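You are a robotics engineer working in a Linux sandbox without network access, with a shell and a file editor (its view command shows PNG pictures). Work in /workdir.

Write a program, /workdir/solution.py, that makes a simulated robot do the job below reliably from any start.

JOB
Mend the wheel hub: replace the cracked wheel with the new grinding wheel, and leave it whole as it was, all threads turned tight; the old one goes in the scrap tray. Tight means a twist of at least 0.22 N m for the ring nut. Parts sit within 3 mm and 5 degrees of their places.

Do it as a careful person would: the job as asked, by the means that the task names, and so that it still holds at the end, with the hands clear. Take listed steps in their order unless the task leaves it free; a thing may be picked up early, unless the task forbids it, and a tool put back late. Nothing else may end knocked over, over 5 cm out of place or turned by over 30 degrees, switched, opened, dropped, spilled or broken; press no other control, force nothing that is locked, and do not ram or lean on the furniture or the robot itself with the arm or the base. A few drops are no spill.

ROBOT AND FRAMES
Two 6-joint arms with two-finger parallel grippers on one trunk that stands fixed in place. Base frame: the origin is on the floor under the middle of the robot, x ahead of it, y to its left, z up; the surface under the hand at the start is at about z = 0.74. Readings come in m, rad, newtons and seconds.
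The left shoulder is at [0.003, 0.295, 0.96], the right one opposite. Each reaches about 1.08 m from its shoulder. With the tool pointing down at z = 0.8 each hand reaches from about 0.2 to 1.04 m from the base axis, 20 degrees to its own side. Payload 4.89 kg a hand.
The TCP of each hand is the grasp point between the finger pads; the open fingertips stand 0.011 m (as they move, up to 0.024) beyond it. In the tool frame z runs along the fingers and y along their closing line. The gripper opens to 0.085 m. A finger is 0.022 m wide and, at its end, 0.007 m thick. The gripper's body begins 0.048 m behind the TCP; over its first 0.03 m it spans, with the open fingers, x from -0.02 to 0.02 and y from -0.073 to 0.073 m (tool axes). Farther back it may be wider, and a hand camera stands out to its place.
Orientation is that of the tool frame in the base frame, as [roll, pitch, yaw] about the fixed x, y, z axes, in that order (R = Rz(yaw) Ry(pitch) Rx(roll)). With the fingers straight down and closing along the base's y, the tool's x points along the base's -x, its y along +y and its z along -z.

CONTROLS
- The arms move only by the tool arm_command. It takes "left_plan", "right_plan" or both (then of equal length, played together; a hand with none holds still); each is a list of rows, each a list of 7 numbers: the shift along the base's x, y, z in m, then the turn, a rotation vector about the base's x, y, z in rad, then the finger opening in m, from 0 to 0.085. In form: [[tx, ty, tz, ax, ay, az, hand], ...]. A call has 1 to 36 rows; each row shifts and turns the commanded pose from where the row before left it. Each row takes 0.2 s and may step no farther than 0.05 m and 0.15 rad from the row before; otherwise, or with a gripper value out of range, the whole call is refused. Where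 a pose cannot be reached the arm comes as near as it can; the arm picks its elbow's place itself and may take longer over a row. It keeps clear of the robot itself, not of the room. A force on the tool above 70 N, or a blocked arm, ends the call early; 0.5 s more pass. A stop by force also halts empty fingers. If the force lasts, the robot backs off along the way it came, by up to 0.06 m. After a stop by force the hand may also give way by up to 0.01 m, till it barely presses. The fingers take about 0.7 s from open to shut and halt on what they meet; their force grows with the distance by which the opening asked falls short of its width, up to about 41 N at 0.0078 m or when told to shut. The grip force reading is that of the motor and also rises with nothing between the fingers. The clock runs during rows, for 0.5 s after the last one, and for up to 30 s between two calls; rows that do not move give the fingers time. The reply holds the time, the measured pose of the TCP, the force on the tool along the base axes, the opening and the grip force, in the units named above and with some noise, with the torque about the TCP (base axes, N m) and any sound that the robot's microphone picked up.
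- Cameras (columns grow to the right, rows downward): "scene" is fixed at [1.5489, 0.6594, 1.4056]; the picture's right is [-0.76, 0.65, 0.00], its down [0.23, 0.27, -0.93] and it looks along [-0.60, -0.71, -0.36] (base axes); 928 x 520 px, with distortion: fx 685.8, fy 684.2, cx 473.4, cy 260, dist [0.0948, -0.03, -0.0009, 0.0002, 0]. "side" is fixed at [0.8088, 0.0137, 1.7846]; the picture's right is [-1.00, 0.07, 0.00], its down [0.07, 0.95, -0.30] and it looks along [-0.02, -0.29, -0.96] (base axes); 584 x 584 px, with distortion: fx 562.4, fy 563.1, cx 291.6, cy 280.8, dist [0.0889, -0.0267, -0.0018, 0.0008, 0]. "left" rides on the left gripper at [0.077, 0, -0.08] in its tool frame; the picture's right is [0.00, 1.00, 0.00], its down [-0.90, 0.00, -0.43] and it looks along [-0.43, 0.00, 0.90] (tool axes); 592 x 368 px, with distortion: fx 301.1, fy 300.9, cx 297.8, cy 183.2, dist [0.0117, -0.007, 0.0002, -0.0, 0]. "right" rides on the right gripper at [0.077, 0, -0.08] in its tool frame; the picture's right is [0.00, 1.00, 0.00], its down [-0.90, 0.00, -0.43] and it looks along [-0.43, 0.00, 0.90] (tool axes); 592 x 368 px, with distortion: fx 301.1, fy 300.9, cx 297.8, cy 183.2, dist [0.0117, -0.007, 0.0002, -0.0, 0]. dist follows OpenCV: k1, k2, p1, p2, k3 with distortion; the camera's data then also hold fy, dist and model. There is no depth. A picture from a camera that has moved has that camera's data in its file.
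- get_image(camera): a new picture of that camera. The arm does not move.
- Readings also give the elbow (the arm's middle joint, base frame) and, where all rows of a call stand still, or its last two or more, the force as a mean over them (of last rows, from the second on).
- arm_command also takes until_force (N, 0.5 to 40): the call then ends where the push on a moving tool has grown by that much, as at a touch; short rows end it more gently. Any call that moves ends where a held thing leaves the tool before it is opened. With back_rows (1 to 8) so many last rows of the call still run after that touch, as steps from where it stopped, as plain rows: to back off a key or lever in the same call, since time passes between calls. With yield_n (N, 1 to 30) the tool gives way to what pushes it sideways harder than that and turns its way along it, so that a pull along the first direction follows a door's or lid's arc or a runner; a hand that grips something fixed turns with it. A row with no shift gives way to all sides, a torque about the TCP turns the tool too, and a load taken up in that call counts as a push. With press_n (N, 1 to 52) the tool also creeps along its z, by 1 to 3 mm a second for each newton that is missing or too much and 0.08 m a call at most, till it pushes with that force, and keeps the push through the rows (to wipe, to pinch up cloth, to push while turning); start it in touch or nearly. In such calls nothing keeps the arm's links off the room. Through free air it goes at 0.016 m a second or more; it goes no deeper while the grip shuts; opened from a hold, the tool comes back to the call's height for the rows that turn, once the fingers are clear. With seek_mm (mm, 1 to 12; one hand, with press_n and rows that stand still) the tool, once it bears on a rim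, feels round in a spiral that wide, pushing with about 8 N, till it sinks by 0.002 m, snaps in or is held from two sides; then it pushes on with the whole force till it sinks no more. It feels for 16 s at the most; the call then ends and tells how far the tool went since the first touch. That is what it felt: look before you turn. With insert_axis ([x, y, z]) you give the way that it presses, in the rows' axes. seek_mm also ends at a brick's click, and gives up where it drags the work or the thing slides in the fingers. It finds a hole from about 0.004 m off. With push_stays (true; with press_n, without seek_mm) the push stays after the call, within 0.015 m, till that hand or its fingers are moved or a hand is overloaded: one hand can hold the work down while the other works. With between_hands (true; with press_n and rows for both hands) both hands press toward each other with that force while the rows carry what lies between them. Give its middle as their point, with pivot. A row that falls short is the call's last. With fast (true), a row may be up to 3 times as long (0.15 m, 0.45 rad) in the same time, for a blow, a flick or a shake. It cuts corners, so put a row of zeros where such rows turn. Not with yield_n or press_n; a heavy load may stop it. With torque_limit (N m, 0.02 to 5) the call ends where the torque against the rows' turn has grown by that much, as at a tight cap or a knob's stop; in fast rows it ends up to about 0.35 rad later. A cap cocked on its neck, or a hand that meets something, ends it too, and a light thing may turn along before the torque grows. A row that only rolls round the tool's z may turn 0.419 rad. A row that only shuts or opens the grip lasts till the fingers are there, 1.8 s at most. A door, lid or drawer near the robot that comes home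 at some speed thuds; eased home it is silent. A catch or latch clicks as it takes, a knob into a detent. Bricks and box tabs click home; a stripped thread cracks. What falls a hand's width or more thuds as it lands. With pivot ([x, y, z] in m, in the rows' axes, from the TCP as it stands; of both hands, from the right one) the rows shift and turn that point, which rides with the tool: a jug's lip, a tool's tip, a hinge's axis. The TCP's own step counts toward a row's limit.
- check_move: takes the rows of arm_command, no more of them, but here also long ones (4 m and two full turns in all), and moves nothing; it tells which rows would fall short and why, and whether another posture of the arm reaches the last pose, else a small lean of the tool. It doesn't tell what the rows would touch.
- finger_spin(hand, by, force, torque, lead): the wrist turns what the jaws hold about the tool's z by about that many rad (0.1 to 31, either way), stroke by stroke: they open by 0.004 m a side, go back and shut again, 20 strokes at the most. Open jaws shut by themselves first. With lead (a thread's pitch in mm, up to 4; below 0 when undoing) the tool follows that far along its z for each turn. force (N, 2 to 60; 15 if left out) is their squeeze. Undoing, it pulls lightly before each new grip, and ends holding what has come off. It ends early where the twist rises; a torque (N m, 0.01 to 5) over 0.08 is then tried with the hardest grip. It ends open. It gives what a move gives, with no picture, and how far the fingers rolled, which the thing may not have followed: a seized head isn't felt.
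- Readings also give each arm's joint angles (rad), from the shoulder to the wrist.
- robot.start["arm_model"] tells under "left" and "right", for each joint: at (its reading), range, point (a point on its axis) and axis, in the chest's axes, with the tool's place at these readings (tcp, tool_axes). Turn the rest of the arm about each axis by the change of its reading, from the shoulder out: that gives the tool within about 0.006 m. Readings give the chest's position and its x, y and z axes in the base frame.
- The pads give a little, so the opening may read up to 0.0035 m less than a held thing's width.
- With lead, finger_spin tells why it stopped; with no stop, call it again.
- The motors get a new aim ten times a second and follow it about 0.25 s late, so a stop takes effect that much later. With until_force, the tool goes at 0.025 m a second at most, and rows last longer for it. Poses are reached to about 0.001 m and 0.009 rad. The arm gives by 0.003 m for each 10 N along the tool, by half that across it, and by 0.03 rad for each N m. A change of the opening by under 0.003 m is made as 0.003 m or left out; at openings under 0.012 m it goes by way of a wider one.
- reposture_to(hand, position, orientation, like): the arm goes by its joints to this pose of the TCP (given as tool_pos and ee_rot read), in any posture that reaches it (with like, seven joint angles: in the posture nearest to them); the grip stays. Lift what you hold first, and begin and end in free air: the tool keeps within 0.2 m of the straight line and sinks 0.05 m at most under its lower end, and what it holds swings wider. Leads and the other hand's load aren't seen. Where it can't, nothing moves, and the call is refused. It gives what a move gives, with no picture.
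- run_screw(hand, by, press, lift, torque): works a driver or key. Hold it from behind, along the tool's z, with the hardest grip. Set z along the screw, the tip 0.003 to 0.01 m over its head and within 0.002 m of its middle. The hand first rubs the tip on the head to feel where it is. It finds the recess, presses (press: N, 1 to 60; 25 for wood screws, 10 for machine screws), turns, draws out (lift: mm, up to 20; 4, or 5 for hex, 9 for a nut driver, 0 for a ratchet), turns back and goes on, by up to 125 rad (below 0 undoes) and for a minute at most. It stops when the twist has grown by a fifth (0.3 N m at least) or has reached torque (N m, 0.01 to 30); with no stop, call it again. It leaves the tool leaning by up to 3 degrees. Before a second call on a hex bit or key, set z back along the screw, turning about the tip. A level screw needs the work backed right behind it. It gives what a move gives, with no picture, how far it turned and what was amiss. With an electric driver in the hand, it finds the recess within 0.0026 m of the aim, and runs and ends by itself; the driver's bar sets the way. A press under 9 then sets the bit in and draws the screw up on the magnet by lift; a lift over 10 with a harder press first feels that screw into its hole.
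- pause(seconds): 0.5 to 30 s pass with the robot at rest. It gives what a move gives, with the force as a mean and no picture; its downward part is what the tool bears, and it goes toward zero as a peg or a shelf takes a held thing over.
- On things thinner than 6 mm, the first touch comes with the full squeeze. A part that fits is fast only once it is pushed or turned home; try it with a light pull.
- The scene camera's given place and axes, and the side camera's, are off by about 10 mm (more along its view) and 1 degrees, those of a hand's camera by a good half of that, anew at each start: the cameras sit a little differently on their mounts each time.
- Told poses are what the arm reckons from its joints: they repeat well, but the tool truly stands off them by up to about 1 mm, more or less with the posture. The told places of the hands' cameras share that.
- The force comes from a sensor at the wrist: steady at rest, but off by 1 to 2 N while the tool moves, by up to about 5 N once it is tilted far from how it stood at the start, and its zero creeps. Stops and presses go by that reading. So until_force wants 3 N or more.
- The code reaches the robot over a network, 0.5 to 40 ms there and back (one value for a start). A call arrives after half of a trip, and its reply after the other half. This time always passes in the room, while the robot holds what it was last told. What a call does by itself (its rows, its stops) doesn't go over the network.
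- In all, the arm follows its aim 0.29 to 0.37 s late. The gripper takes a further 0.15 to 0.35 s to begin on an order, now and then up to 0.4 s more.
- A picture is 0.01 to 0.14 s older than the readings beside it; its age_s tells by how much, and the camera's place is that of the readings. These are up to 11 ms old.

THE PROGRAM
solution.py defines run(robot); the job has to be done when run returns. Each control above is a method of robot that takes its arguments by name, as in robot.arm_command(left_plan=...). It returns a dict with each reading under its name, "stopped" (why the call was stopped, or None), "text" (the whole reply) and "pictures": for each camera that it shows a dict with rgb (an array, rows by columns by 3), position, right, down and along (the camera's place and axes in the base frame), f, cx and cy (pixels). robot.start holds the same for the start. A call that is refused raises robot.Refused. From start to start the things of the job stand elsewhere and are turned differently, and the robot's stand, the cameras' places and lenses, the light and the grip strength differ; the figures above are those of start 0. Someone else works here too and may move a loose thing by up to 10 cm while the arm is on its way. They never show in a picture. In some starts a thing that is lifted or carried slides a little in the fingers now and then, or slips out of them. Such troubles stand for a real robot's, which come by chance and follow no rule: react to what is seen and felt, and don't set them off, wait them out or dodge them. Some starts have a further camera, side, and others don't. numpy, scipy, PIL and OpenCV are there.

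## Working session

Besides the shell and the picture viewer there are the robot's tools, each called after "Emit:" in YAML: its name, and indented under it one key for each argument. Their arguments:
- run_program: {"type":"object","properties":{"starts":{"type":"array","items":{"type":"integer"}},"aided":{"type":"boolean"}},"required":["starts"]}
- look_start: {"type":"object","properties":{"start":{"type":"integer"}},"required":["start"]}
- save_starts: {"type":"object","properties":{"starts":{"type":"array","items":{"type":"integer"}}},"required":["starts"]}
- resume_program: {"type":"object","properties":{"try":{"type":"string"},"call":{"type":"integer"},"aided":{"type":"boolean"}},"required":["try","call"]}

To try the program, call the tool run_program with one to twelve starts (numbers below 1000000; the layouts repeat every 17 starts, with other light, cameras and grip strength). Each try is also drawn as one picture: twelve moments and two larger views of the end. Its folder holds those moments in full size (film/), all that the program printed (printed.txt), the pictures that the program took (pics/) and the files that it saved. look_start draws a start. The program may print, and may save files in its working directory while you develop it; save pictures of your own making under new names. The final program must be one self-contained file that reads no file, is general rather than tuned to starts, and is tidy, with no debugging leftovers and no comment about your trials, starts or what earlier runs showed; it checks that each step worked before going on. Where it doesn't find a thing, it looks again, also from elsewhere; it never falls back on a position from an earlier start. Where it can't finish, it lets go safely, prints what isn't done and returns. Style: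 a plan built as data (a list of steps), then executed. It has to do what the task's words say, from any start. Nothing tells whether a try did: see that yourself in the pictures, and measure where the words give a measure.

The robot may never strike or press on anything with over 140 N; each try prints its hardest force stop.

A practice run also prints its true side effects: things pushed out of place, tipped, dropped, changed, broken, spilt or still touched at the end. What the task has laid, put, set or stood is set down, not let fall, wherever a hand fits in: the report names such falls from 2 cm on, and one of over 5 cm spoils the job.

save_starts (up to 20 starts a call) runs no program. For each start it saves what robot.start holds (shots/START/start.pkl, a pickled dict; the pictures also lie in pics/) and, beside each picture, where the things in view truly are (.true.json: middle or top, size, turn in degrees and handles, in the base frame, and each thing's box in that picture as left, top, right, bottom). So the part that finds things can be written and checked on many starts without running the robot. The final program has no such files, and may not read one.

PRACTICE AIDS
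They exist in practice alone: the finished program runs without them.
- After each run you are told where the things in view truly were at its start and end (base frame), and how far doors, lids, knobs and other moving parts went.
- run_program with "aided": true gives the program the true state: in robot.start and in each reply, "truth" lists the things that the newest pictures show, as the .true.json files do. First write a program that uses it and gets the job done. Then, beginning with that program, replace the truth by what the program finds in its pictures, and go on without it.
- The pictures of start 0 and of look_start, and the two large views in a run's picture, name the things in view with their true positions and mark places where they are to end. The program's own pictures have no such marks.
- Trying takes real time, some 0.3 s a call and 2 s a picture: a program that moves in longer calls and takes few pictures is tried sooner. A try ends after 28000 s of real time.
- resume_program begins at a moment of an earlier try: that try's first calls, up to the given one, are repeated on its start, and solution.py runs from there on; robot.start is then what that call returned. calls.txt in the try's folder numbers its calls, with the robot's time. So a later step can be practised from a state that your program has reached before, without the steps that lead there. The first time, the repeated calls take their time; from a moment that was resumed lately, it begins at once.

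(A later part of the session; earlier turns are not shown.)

```bash
cd /workdir; ls; ls runs | tail -30; cat src/a_head.py; cat src/b_vis.py
```

```text
__pycache__
dev
pics
runs
shots
solution.py
src
start0
021_start10
021_start14
021_start3
022_start0
022_start11
022_start12
022_start15
022_start16
022_start2
022_start4
022_start5
022_start6
022_start7
022_start8
022_start9
023_start16
024_start6
025_start12
026_start12
026_start16
026_start17
026_start18
026_start19
026_start2
026_start20
026_start21
026_start22
026_start23
026_start27
026_start6
"""Change the grinding wheel of the hub.

The cap, nut, washer and flange come off from above and wait on the bench.  The wheels are
wider than the gripper opens, so they are pinched at the rim with the fingers level.  Every
place is measured in the pictures, with the hand camera calibrated on the hub itself.
"""
from contextlib import suppress
from dataclasses import dataclass

import cv2
import numpy as np
from scipy.ndimage import map_coordinates
from scipy.optimize import least_squares
from scipy.signal import find_peaks
from scipy.spatial.transform import Rotation

BENCH = 0.74
UP = np.array([0.0, 0.0, 1.0])
PITCH = 0.002            # of the nut's thread
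TWIST = 0.38             # N m that the nut is tightened to
TRAY_HALF, TRAY_FLOOR, TRAY_RIM = 0.105, BENCH + 0.004, BENCH + 0.025
STAND_TOP, STAND_RADIUS = BENCH + 0.060, 0.035
SPINDLE_TOP = BENCH + 0.137


@dataclass(frozen=True)
class Shape:
    """A round thing; lengths in m, heights from its underside."""
    solids: tuple        # (radius, bottom, top) of its cylinders
    rims: tuple          # (radius, height) of the circles that show as edges
    patches: tuple       # (colour, radius, height, share of that circle that must show it)
    bore: float = 0.0

    @property
    def radius(self):
        return self.solids[0][0]

    @property
    def height(self):
        return self.solids[-1][2]


@dataclass(frozen=True)
class Part:
    name: str
    shape: Shape
    seat: float          # height of its underside on the hub
    width: float         # where it is gripped
    tips: float          # height of the fingertips over its underside


WHEEL = Shape(((.075, 0, .014),), ((.075, .014), (.075, 0), (.0415, .014), (.016, .014)),
              (("blue", .021, .014, .6), ("blue", .038, .014, .6), ("plain", .050, .014, .6),
               ("plain", .066, .014, .6)))
WHEEL_SEAT = BENCH + 0.070
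FLANGE = Part("flange", Shape(((.0375, 0, .006), (.022, .006, .020)),
                              ((.0375, .006), (.0375, 0), (.022, .020), (.016, .020), (.016, 0)),
                              (("plain", .031, .006, .7), ("plain", .019, .020, .7)), .016),
              BENCH + .084, .044, .009)
WASHER = Part("washer", Shape(((.0255, 0, .006),),
                              ((.0255, .0057), (.0255, .0003), (.0128, .0053), (.0128, .0007)),
                              (("gold", .019, .006, .7),), .0128), BENCH + .104, .052, .001)
NUT = Part("nut", Shape(((.0207, 0, .014),),
                        ((.0207, .014), (.0207, .0005), (.0125, .014), (.0125, .001)),
                        (("dark", .0165, .014, .7),), .0125), BENCH + .110, .041, .002)
CAP = Part("cap", Shape(((.0158, 0, .014), (.0142, .014, .016)),
                        ((.0142, .016), (.0158, .014), (.0158, .0003)),
                        (("red", .010, .016, .8),)), BENCH + .125, .032, .002)
HUB = Shape(((.075, 0, .014), (.0375, .014, .020), (.022, .020, .034), (.026, .034, .040),
             (.021, .040, .054), (.016, .055, .071)),
            ((.075, .014), (.0415, .014), (.0375, .020), (.016, .070)),
            (("red", .008, .071, .8), ("blue", .040, .014, .2), ("plain", .052, .014, .6),
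             ("plain", .066, .014, .6)))


class Trouble(Exception):
    """A step can't be done."""


class Slipped(Trouble):
    """What the hand held has left it."""


def turn(vector):
    return Rotation.from_rotvec(vector).as_matrix()


def heading(angle):
    return np.array([np.cos(angle), np.sin(angle), 0.0])


def at(point, z):
    return np.array([point[0], point[1], z])


def apart(a, b):
    return float(np.hypot(a[0] - b[0], a[1] - b[1]))


def fingertip(opening):
    """How far the fingertips stand beyond the TCP."""
    return np.sqrt(.0575 ** 2 - (opening / 2 - .0055) ** 2) - .033


# ---------------------------------------------------------------- seeing

def camera_axes(picture):
    axes = np.array([picture[key] for key in ("right", "down", "along")], float)
    return Rotation.from_matrix(axes).as_matrix()


class View:
    """A picture with its camera.

    mount is the shift and turn of a hand camera from its told pose; fingers are convex bodies,
    given by their corners, that stand in the picture.
    """

    def __init__(self, picture, mount=np.zeros(6), fingers=()):
        self.told, self.told_axes = np.array(picture["position"], float), camera_axes(picture)
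        self.focus = np.array([picture["f"], picture.get("fy", picture["f"])], float)
        self.centre = np.array([picture["cx"], picture["cy"]], float)
        self.dist = np.array(picture.get("dist", np.zeros(5)), float)
        self.remount(mount)
        self.soft = cv2.GaussianBlur(np.asarray(picture["rgb"], np.float32)[..., :3], (0, 0), .9)
        self.size = np.array(self.soft.shape[1::-1])
        self.colours = self._colours(self.soft)
        self.tone = np.log(self.soft + .4 * np.median(self.soft) + 5)
        self.dx = cv2.Sobel(self.tone, cv2.CV_32F, 1, 0, scale=1 / 8)
        self.dy = cv2.Sobel(self.tone, cv2.CV_32F, 0, 1, scale=1 / 8)
        self.grain = float(np.median(np.linalg.norm(self.dx, axis=2))) + .002
        clear = np.ones(self.size[::-1], np.uint8)
        for corners in fingers:
            cv2.fillConvexPoly(clear, cv2.convexHull(self.project(corners).astype(np.int32)), 0)
        self.clear = cv2.erode(clear, np.ones((5, 5), np.uint8), borderValue=0).astype(bool)

    def remount(self, mount):
        self.place = self.told + self.told_axes.T @ mount[:3]
        self.axes = turn(mount[3:]) @ self.told_axes

    @staticmethod
    def _colours(soft):
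        logs = np.log(soft + 6)
        warm, cool = logs[..., 0] - logs[..., 1], logs[..., 2] - logs[..., 1]
        greyish = (abs(warm) < .4) & (abs(cool) < .5)
        if greyish.any():
            warm, cool = warm - np.median(warm[greyish]), cool - np.median(cool[greyish])
        bright = soft.max(axis=2)
        plain = (abs(warm) < .25) & (abs(cool) < .3)
        return {"red": (warm > .55) & (warm > -1.3 * cool),
                "gold": (cool < -.45) & (warm > .05) & (warm < -cool),
                "blue": cool - warm > .35,
                "plain": plain,
                "dark": (bright < .85 * np.median(bright)) & (abs(warm) < .4) & (abs(cool) < .4)}

    def project(self, points):
        local = (points - self.place) @ self.axes.T
        flat = local[..., :2] / np.maximum(local[..., 2:], 1e-3)
        flat = np.clip(flat, -4, 4)
        x, y = flat[..., 0], flat[..., 1]
        k1, k2, p1, p2, k3 = self.dist
        r2 = np.minimum(x * x + y * y, 2.0)
        gain = 1 + r2 * (k1 + r2 * (k2 + r2 * k3))
        bent = np.stack([x * gain + 2 * p1 * x * y + p2 * (r2 + 2 * x * x),
                         y * gain + 2 * p2 * x * y + p1 * (r2 + 2 * y * y)], -1)
        return np.where(local[..., 2:] > .01, bent * self.focus + self.centre, -1e3)

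    def index(self, pixels):
        whole = np.clip(np.rint(pixels).astype(int), 0, self.size - 1)
        return whole[..., 1], whole[..., 0]

    def slope(self, pixels, normals):
        """How sharply the colour changes at these pixels along these directions."""
        where = [pixels[..., 1], pixels[..., 0]]
        total = 0
        for channel in range(3):
            dx, dy = (map_coordinates(d[..., channel], where, order=1, mode="nearest")
                      for d in (self.dx, self.dy))
            total = total + (dx * normals[..., 0] + dy * normals[..., 1]) ** 2
        return np.sqrt(total)


def circles(rims, count):
    """Points round these (radius, height) circles, and the way that each circle runs there."""
    angles = np.arange(count) * 2 * np.pi / count
    ring = np.c_[np.cos(angles), np.sin(angles), np.zeros(count)]
    points = np.concatenate([radius * ring + height * UP for radius, height in rims])
    return points, np.tile(np.cross(UP, ring), (len(rims), 1))


def unhidden(shape, points, eye):
    """Which points of a shape its own solids leave in sight; eye is counted from its foot."""
    ray = eye[..., None, :] - points
    rise = np.maximum(ray[..., 2], 1e-4)
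    nearest = -(points[:, :2] * ray[..., :2]).sum(-1) / ((ray[..., :2] ** 2).sum(-1) + 1e-12)
    seen = np.ones(ray.shape[:-1], bool)
    for radius, bottom, top in shape.solids:
        enter = np.maximum(bottom - points[:, 2], 0) / rise
        leave = np.maximum((top - points[:, 2]) / rise, enter)
        least, first, last = (np.linalg.norm(points[:, :2] + far[..., None] * ray[..., :2], axis=-1)
                              for far in (np.clip(nearest, enter, leave), enter, leave))
        seen &= ((top <= points[:, 2] + .0015) | (least > radius - .0002)
                 | (np.maximum(first, last) < shape.bore + .0002))
    return seen


def outline(view, shape, feet, count, lean=np.eye(3)):
    """The rims of a shape standing at feet: points, pixels, edge normals and which show."""
    points, runs = circles(shape.rims, count)
    world = feet[..., None, :] + points @ lean.T
    pixels = view.project(world)
    along = view.project(world + 1e-4 * runs @ lean.T) - pixels
    normals = along[..., ::-1] * [1, -1] / (np.linalg.norm(along, axis=-1, keepdims=True) + 1e-9)
    shown = unhidden(shape, points, (view.place - feet) @ lean) & view.clear[view.index(pixels)]
    return points, pixels, normals, shown


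def colour_match(view, shape, feet):
    """0 to 1: how well the picture has the shape's colours if it stands at feet."""
    match = np.ones(len(feet))
    for colour, radius, height, share in shape.patches:
        live = np.flatnonzero(match > .3)
        points, _ = circles([(radius, height)], 16)
        where = view.index(view.project(feet[live, None] + points))
        shown = view.clear[where]
        hits = (view.colours[colour][where] & shown).sum(1) / np.maximum(shown.sum(1), 10)
        match[live] *= np.minimum(hits / share, 1)
    return match


def edge_match(view, shape, feet):
    """0 to 1: how well the picture has the shape's edges if it stands at feet."""
    _, pixels, normals, shown = outline(view, shape, feet, 32)
    where = view.index(pixels)
    dx, dy = view.dx[where], view.dy[where]
    nx, ny = normals[..., :1], normals[..., 1:]
    across = np.linalg.norm(dx * nx + dy * ny, axis=-1)
    along = np.linalg.norm(dy * nx - dx * ny, axis=-1)
    strength = np.maximum(across - along, 0)
    strength = strength / (strength + 2.5 * view.grain)
    return (strength * shown).sum(1) / np.maximum(shown.sum(1), .4 * shown.shape[1])


def grid(middle, reach, step):
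    ticks = np.arange(-reach, reach + step / 2, step)
    x, y = np.meshgrid(ticks, ticks)
    return np.asarray(middle) + np.c_[x.ravel(), y.ravel(), np.zeros(x.size)]


def search(view, shape, middle, reach, most=4):
    """The best places, as (score, foot), for a shape at the height of middle and around it."""
    step = max(.002, reach / 150)
    feet = grid(middle, reach, step)
    colour = colour_match(view, shape, feet)
    feet, colour = feet[colour > .5], colour[colour > .5]
    if not len(feet):
        return []
    scores = colour * np.concatenate([edge_match(view, shape, feet[i:i + 2000])
                                      for i in range(0, len(feet), 2000)])
    found = []
    while len(found) < most and scores.max() > 0:
        near = grid(feet[scores.argmax()], step, step / 3)
        fine = colour_match(view, shape, near) * edge_match(view, shape, near)
        found.append((float(fine.max()), near[fine.argmax()]))
        scores[np.linalg.norm(feet - found[-1][1], axis=1) < .02] = 0
    return sorted(found, key=lambda item: -item[0])


def trace(view, shape, foot, lean, reach):
    """The picture's edges within reach pixels of the rims: points, edges, normals, share found."""
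    points, pixels, normals, shown = outline(view, shape, foot, 72, lean)
    points, pixels, normals = points[shown], pixels[shown], normals[shown]
    shifts = np.arange(-reach - .5, reach + .6, .5)
    slope = view.slope(pixels[:, None] + shifts[:, None] * normals[:, None], normals[:, None])
    before, here, after = slope[:, :-2], slope[:, 1:-1], slope[:, 2:]
    peaks = here * ((here >= before) & (here > after) & (here > 2.5 * view.grain))
    best = (peaks * np.exp(-.5 * (shifts[1:-1] / reach) ** 2)).argmax(1)
    rows = np.arange(len(best))
    found = peaks[rows, best] > 0
    wide = view.slope(pixels[:, None] + (shifts[1 + best, None] + [-1, 0, 1])[..., None]
                      * normals[:, None], normals[:, None])
    bend = np.minimum(wide[:, 0] - 2 * wide[:, 1] + wide[:, 2], -1e-9)
    shift = shifts[1 + best] + np.clip((wide[:, 0] - wide[:, 2]) / (2 * bend), -.5, .5)
    edges = pixels + shift[:, None] * normals
    share = (found & (abs(shift) < 1.5)).sum() / max(len(found), .3 * len(shown))
    return points[found], edges[found], normals[found], share


def fit(views, shape, foot, free, lean=0.0, mount=None, reaches=(5, 3, 2, 2)):
    """Lay a shape's rims on the edges of the views.

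    free: how far the foot may be off in x, y and z; lean: how far the shape may lean.  With a
    mount, the hand camera's mount is fitted too.  Gives foot, lean, mount and the share of the
    rims that met an edge.
    """
    start = np.r_[foot, 0, 0, np.zeros(6)]
    spread = np.r_[free, lean, lean, np.array([.005] * 3 + [.01] * 3) * (mount is not None)]
    loose = spread > 0
    state = np.r_[foot, 0, 0, np.zeros(6) if mount is None else mount]

    def unpack(values):
        state[loose] = start[loose] + values * spread[loose]
        if mount is not None:
            for view in views:
                view.remount(state[5:])
        return state[:3], turn([state[3], state[4], 0])

    def misses(values):
        place, tilt = unpack(values)
        errors = np.concatenate([((view.project(place + points @ tilt.T) - edges) * normals).sum(1)
                                 for view, (points, edges, normals, _) in zip(views, traces)])
        return np.r_[np.sign(errors) * np.sqrt(np.log1p((errors / .7) ** 2)), values]

    values = (state - start)[loose] / spread[loose]
    for reach in reaches:
        traces = [trace(view, shape, *unpack(values), reach) for view in views]
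        values = least_squares(misses, values, max_nfev=15).x
    place, tilt = unpack(values)
    share = np.mean([trace(view, shape, place, tilt, 2)[3] for view in views])
    return place.copy(), state[3:5].copy(), state[5:].copy(), float(share)


def edge_on(view, radius, middle):
    """The middle of a level disc that is seen edge on, from the ends of its rim; or None."""
    toward = middle - view.place
    reach = np.hypot(*toward[:2])
    ends = []
    for side in (-1, 1):
        angles = np.arctan2(toward[1], toward[0]) + side * (np.arcsin(radius / reach)
                                                            + np.arange(-.11, .11, .001))
        arc = at(view.place, middle[2]) + reach * np.c_[np.cos(angles), np.sin(angles), 0 * angles]
        pixels = view.project(arc + np.linspace(-.003, .003, 7)[:, None, None] * UP)
        normals = np.gradient(pixels, axis=1)
        normals /= np.linalg.norm(normals, axis=-1, keepdims=True)
        slope = view.slope(pixels, normals).mean(0)
        peaks = find_peaks(slope, prominence=max(2 * view.grain, .15 * slope.max()))[0]
        if not len(peaks):
            return None
        ends.append(angles[max(peaks[peaks < peaks[0] + 45], key=lambda peak: slope[peak])])
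    reach = radius / np.sin((ends[1] - ends[0]) / 2)
    return at(view.place + reach * heading(np.mean(ends)), middle[2])


def from_above(view, image, middle, reach, step):
    """An image of the view laid out on the level plane through middle, and where it is known."""
    points = grid(middle, reach, step)
    side = int(round(np.sqrt(len(points))))
    where = view.index(view.project(points).reshape(side, side, 2))
    return image[where], view.clear[where], points.reshape(side, side, 3)


def find_tray(view, middle, reach):
    """The square that best covers the red of the view: share of it seen red, middle, heading."""
    step = max(.002, reach / 120)
    reach += 1.5 * TRAY_HALF
    high, known, points = from_above(view, view.colours["red"], at(middle, TRAY_RIM), reach, step)
    low, known_low, _ = from_above(view, view.colours["red"], at(middle, BENCH), reach, step)
    votes = np.where(high & low, 1, -.4).astype(np.float32) * (known & known_low)
    side = int(round(TRAY_HALF / step)) * 2 + 1
    centre = ((len(votes) - 1) / 2,) * 2
    best = (0.0, at(middle, TRAY_FLOOR), 0.0)
    for degrees in np.arange(0, 90, 1.5):
        warp = cv2.getRotationMatrix2D(centre, degrees, 1)
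        cover = cv2.boxFilter(cv2.warpAffine(votes, warp, votes.shape), -1, (side, side),
                              borderType=cv2.BORDER_CONSTANT)
        if cover.max() > best[0]:
            rows, columns = np.nonzero(cover > cover.max() - .002)
            pixel = cv2.invertAffineTransform(warp) @ [columns.mean(), rows.mean(), 1]
            best = (float(cover.max()), at(points[0, 0, :2] + pixel * step, TRAY_FLOOR),
                    np.radians(degrees))
    return best


def bare_bench(view, seed, room):
    """Points with that much bare bench round them, on the stretch of bench nearest to seed."""
    step = .004
    smooth = cv2.GaussianBlur(view.tone, (0, 0), 1.2)
    slope = np.sqrt((cv2.Sobel(smooth, cv2.CV_32F, 1, 0, scale=1 / 8) ** 2
                     + cv2.Sobel(smooth, cv2.CV_32F, 0, 1, scale=1 / 8) ** 2).sum(2))
    marked = (slope > max(.016, 4 * np.median(slope))) | ~view.colours["plain"]
    marked = cv2.dilate(marked.astype(np.uint8), np.ones((3, 3), np.uint8)).astype(bool)
    marked, known, points = from_above(view, marked, at(seed, BENCH), .36, step)
    free = np.pad(known & ~marked, 1).astype(np.uint8)
    roomy = cv2.distanceTransform(free, cv2.DIST_L2, 5)[1:-1, 1:-1] * step > room
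    if not roomy.any():
        return np.zeros((0, 3))
    _, labels = cv2.connectedComponents(roomy.astype(np.uint8))
    nearest = np.linalg.norm(points[roomy] - at(seed, BENCH), axis=1).argmin()
    return points[labels == labels[roomy][nearest]]
```

```bash
cd /workdir; cat src/c_arm.py; cat src/d_hand.py
```

```text
# ---------------------------------------------------------------- reaching

def downward(yaw):
    """Fingers straight down, with the hand camera looking toward yaw."""
    return turn(yaw * UP) @ np.diag([-1.0, 1.0, -1.0])


def sideways(yaw, pitch, front):
    """Fingers toward yaw, pitched down, one over the other, with the camera to the front."""
    z = heading(yaw) * np.cos(pitch) - UP * np.sin(pitch)
    x = front * heading(yaw + np.pi / 2)
    return np.c_[x, np.cross(z, x), z]


def line_of_balls(a, b, radius, count):
    return np.c_[np.linspace(a, b, count), np.full(count, radius)]


class Arm:
    """The kinematics of one arm."""

    def __init__(self, start, side):
        model, chest = start["arm_model"][side], np.array(start["chest position"])
        self.range = np.array(model["range"])
        self.points, self.axes = np.array(model["point"]) + chest, np.array(model["axis"], float)
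        self.tcp, self.tool = np.array(model["tcp"]) + chest, np.array(model["tool_axes"]).T
        self.points, self.axes, self.tcp, self.tool = self.forward(-np.array(model["at"]))
        self.base = self.points[0]
        self.sense = np.sign(self.axes[0, 2])
        self.upper = self.points[3, 2] - self.base[2]
        self.lower = self.points[4, 2] - self.points[3, 2]
        self.aside = self.points[5, 1] - self.base[1]
        self.link = self.points[6, 0] - self.points[5, 0]
        self.hand = abs(self.tcp[1] - self.points[5, 1])

    def forward(self, joints):
        """The joints' points and axes, the TCP and the tool's axes."""
        spin, shift, points, axes = np.eye(3), np.zeros(3), [], []
        for point, axis, angle in zip(self.points, self.axes, joints):
            points.append(spin @ point + shift)
            axes.append(spin @ axis)
            step = turn(axis * angle)
            shift, spin = spin @ (point - step @ point) + shift, spin @ step
        return np.array(points), np.array(axes), spin @ self.tcp + shift, spin @ self.tool

    def joints(self, place, tool):
        """Joint angles for a pose, or None.  The forearm ends above or behind the wrist."""
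        z = tool[:, 2]
        wrist = place - self.hand * z - self.base
        if np.hypot(*wrist[:2]) < abs(self.aside) + .02:
            return None
        swing = np.arctan2(wrist[1], wrist[0]) - np.arcsin(self.aside / np.hypot(*wrist[:2]))
        ahead = heading(swing)
        link = np.cross(z, np.cross(UP, ahead))
        link /= np.linalg.norm(link) + 1e-9
        link *= np.sign(link @ ahead if z[2] < -.97 else -link[2])
        out, up = (wrist - self.link * link) @ ahead, (wrist - self.link * link)[2]
        fold = (out ** 2 + up ** 2 - self.upper ** 2 - self.lower ** 2) / (2 * self.upper * self.lower)
        if abs(fold) > 1:
            return None
        elbow = np.arccos(fold)
        lift = np.arctan2(out, up) - np.arctan2(self.lower * np.sin(elbow),
                                                self.upper + self.lower * fold)
        bend = lift + elbow - np.arctan2(-link[2], link @ ahead)
        bend = (bend - self.range[4, 0]) % (2 * np.pi) + self.range[4, 0]
        joints = np.array([self.sense * swing, lift, 0, elbow, bend, 0, 0])
        for joint, column in ((5, 2), (6, 0)):
            _, axes, _, now = self.forward(joints)
            joints[joint] = np.arctan2(np.cross(now[:, column], tool[:, column]) @ axes[joint],
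                                       now[:, column] @ tool[:, column])
        within = np.all(joints >= self.range[:, 0]) and np.all(joints <= self.range[:, 1])
        return joints if within and .19 < elbow < 2.76 and .3 < abs(joints[5]) < 2.69 else None

    def balls(self, joints, opening):
        """Forearm, wrist, camera and knuckles as balls: rows of x, y, z, radius."""
        points, _, tcp, tool = self.forward(joints)
        z = tool[:, 2]
        wrist = tcp - self.hand * z
        balls = [line_of_balls(points[3], points[4], .042, 14),
                 line_of_balls(points[4] + .16 * (points[4] - points[5]), points[5], .042, 6),
                 line_of_balls(points[5], wrist + .1 * (wrist - points[5]), .042, 5),
                 line_of_balls(wrist - .02 * z, tcp - .10 * z, .041, 9),
                 [np.r_[tcp + tool @ [.077, 0, -.085], .028]],
                 [np.r_[tcp + tool @ [-.045, 0, -.095], .025]]]
        wide = opening / .085
        knuckle = np.array([.013, .057 + .006 * wide, -.064 - .022 * wide])
        joint = np.array([.013, .026 + opening / 2, fingertip(opening) - .051])
        for mirror in ([1, 1, 1], [-1, 1, 1], [1, -1, 1], [-1, -1, 1]):
            balls.append(line_of_balls(tcp + tool @ (knuckle * mirror),
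                                       tcp + tool @ (joint * mirror), .007, 4))
        return np.concatenate(balls)


def gap_to(beyond):
    """Distance to a solid, from how far each point lies beyond each of its faces."""
    return np.linalg.norm(np.maximum(beyond, 0), axis=1) + np.minimum(beyond.max(1), 0)


def gap_to_box(points, middle, yaw, half, top):
    local = (points - middle) @ turn(yaw * UP)
    return gap_to(np.c_[abs(local[:, :2]) - half, points[:, 2] - top])


def gap_to_post(points, middle, radius, top):
    return gap_to(np.c_[np.linalg.norm((points - middle)[:, :2], axis=1) - radius,
                        points[:, 2] - top])


# ---------------------------------------------------------------- moving

class Hand:
    """One hand: its readings, its moves and its camera."""

    def __init__(self, robot, side):
        self.robot, self.side, self.reply = robot, side, robot.start
        self.arm = Arm(robot.start, side)
        self.opening = min(self.width, .085)
        self.load = 0.0      # width of what it carries
        self.mount = np.zeros(6)
        picture = robot.start["pictures"][side]
        self.camera_place = self.tool.T @ (np.array(picture["position"]) - self.place)
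        self.camera_axes = camera_axes(picture) @ self.tool

    def reading(self, name):
        return np.array(self.reply[f"{self.side}_{name}"], float)

    @property
    def place(self):
        return self.reading("tool_pos")

    @property
    def tool(self):
        return Rotation.from_euler("xyz", self.reading("ee_rot")).as_matrix()

    @property
    def width(self):
        return float(self.reading("width"))

    @property
    def wrist(self):
        """The wrist's roll about the tool's z."""
        return self.reading("joint angles")[6] * np.sign(self.arm.axes[6] @ self.arm.tool[:, 2])

    def rows(self, shift=(0, 0, 0), spin=(0, 0, 0), count=1):
        return [[float(x) / count for x in (*shift, *spin)] + [float(self.opening)]] * count

    def play(self, rows, **options):
        """Run rows; tells whether they were stopped."""
        for first in range(0, len(rows), 36):
            self.reply = self.robot.arm_command(**{f"{self.side}_plan": rows[first:first + 36]},
                                                **options)
            stopped = bool(self.reply["stopped"])
            if stopped and self.load and not options:
                self.reply = self.robot.pause(seconds=.8)
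            self.check_load()
            if stopped:
                return True
        return False

    def check_load(self):
        if self.width < .65 * self.load:
            self.load = 0.0
            raise Slipped("it slipped out of the fingers")

    def way(self, poses, step, swing):
        place, tool, rows = self.place, self.tool, []
        for next_place, next_tool in poses:
            next_tool = tool if next_tool is None else next_tool
            shift, spin = next_place - place, Rotation.from_matrix(next_tool @ tool.T).as_rotvec()
            count = max(1, np.linalg.norm(shift) / step, np.linalg.norm(spin) / swing)
            rows += self.rows(shift, spin, int(np.ceil(count)))
            place, tool = next_place, next_tool
        return rows

    def reaches(self, *poses):
        """Whether the arm gets through these (place, tool) poses from where it stands."""
        reply = self.robot.check_move(**{f"{self.side}_plan": self.way(poses, 1.0, 3.2)})
        return "every row is in reach" in reply["text"]

    def checked_way(self, poses, step, swing):
        rows = self.way(poses, step, swing)
        if len(rows) > 1 and not self.reaches(*poses):
            raise Trouble("a pose is out of reach")
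        return rows

    def travel(self, *poses):
        """Go through these poses in free air."""
        step, swing = (.025, .07) if self.load else (.04, .13)
        for way in poses, poses[-1:]:
            if self.play(self.checked_way(way, step, swing) + self.rows()):
                raise Trouble("the hand was stopped on its way")
            if np.linalg.norm(self.place - poses[-1][0]) < .006:
                return
        raise Trouble("the hand doesn't get to its pose")

    def go(self, place, tool=None):
        self.travel((place, tool))

    def settle(self, place, tool):
        """Go to a pose and take up the play of the joints."""
        for _ in range(3):
            off = Rotation.from_matrix(tool @ self.tool.T).magnitude()
            if np.linalg.norm(place - self.place) < .0004 and off < .005:
                return
            self.go(place, tool)

    def feel(self, place, tool=None, force=4, step=.003):
        """Go slowly toward a pose; tells whether the hand met something."""
        return self.play(self.checked_way([(place, tool)], step, .03), until_force=force)

    def feel_to(self, z, force=4, step=.003):
        return self.feel(at(self.place, z), None, force, step)

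    def press(self, force, **options):
        self.play(self.rows(count=3), press_n=force, insert_axis=[0, 0, -1], **options)

    def roll_rows(self, angle, rise=0.0, step=.39):
        """Rows that roll the downward hand till its wrist stands at angle."""
        by = angle - self.wrist
        return self.rows(rise * UP, -by * UP, int(abs(by) / step) + 1)

    def open(self, opening):
        self.opening, self.load = opening, 0.0
        self.play(self.rows())

    def grasp(self, width):
        """Close on something of that width; tells whether it is held.

        Empty fingers stop short, since their tips reach farther down as they shut.
        """
        self.open(width - .008)
        if abs(self.width - width) < .004:
            self.opening, self.load = 0.0, width
        return bool(self.load)

    def reposture(self, choices):
        """Change the arm's posture, to the first of these poses that it can go to."""
        for place, tool in choices:
            joints = self.arm.joints(place, tool)
            if joints is None:
                continue
            try:
                self.reply = self.robot.reposture_to(
                    hand=self.side, position=place.tolist(), like=joints.tolist(),
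                    orientation=Rotation.from_matrix(tool).as_euler("xyz").tolist())
            except self.robot.Refused:
                continue
            if abs(self.reading("joint angles") - joints).max() < .3:
                return True
        return False

    def view(self, picture):
        """A picture of this hand's camera, placed by the hand's own readings."""
        tool = camera_axes(picture).T @ self.camera_axes
        half, tip = self.width / 2, fingertip(self.width)
        pad = [(x, y, z) for x in (-.013, .013) for y, z in (
            (half - .001, tip), (half + .010, tip), (half - .001, tip - .04), (half + .018, tip - .04))]
        link = [(x, y, z) for x in (-.02, .02) for y, z in (
            (half, tip - .038), (half + .032, tip - .042), (.01, -.055), (.075, -.06))]
        fingers = [self.place + np.array(corners) * [1, side, 1] @ tool.T
                   for corners in (pad, link) for side in (-1, 1)]
        return View({**picture, "position": self.place + tool @ self.camera_place},
                    self.mount, fingers)

    def look(self):
        return self.view(self.robot.get_image(camera=self.side)["pictures"][self.side])
```

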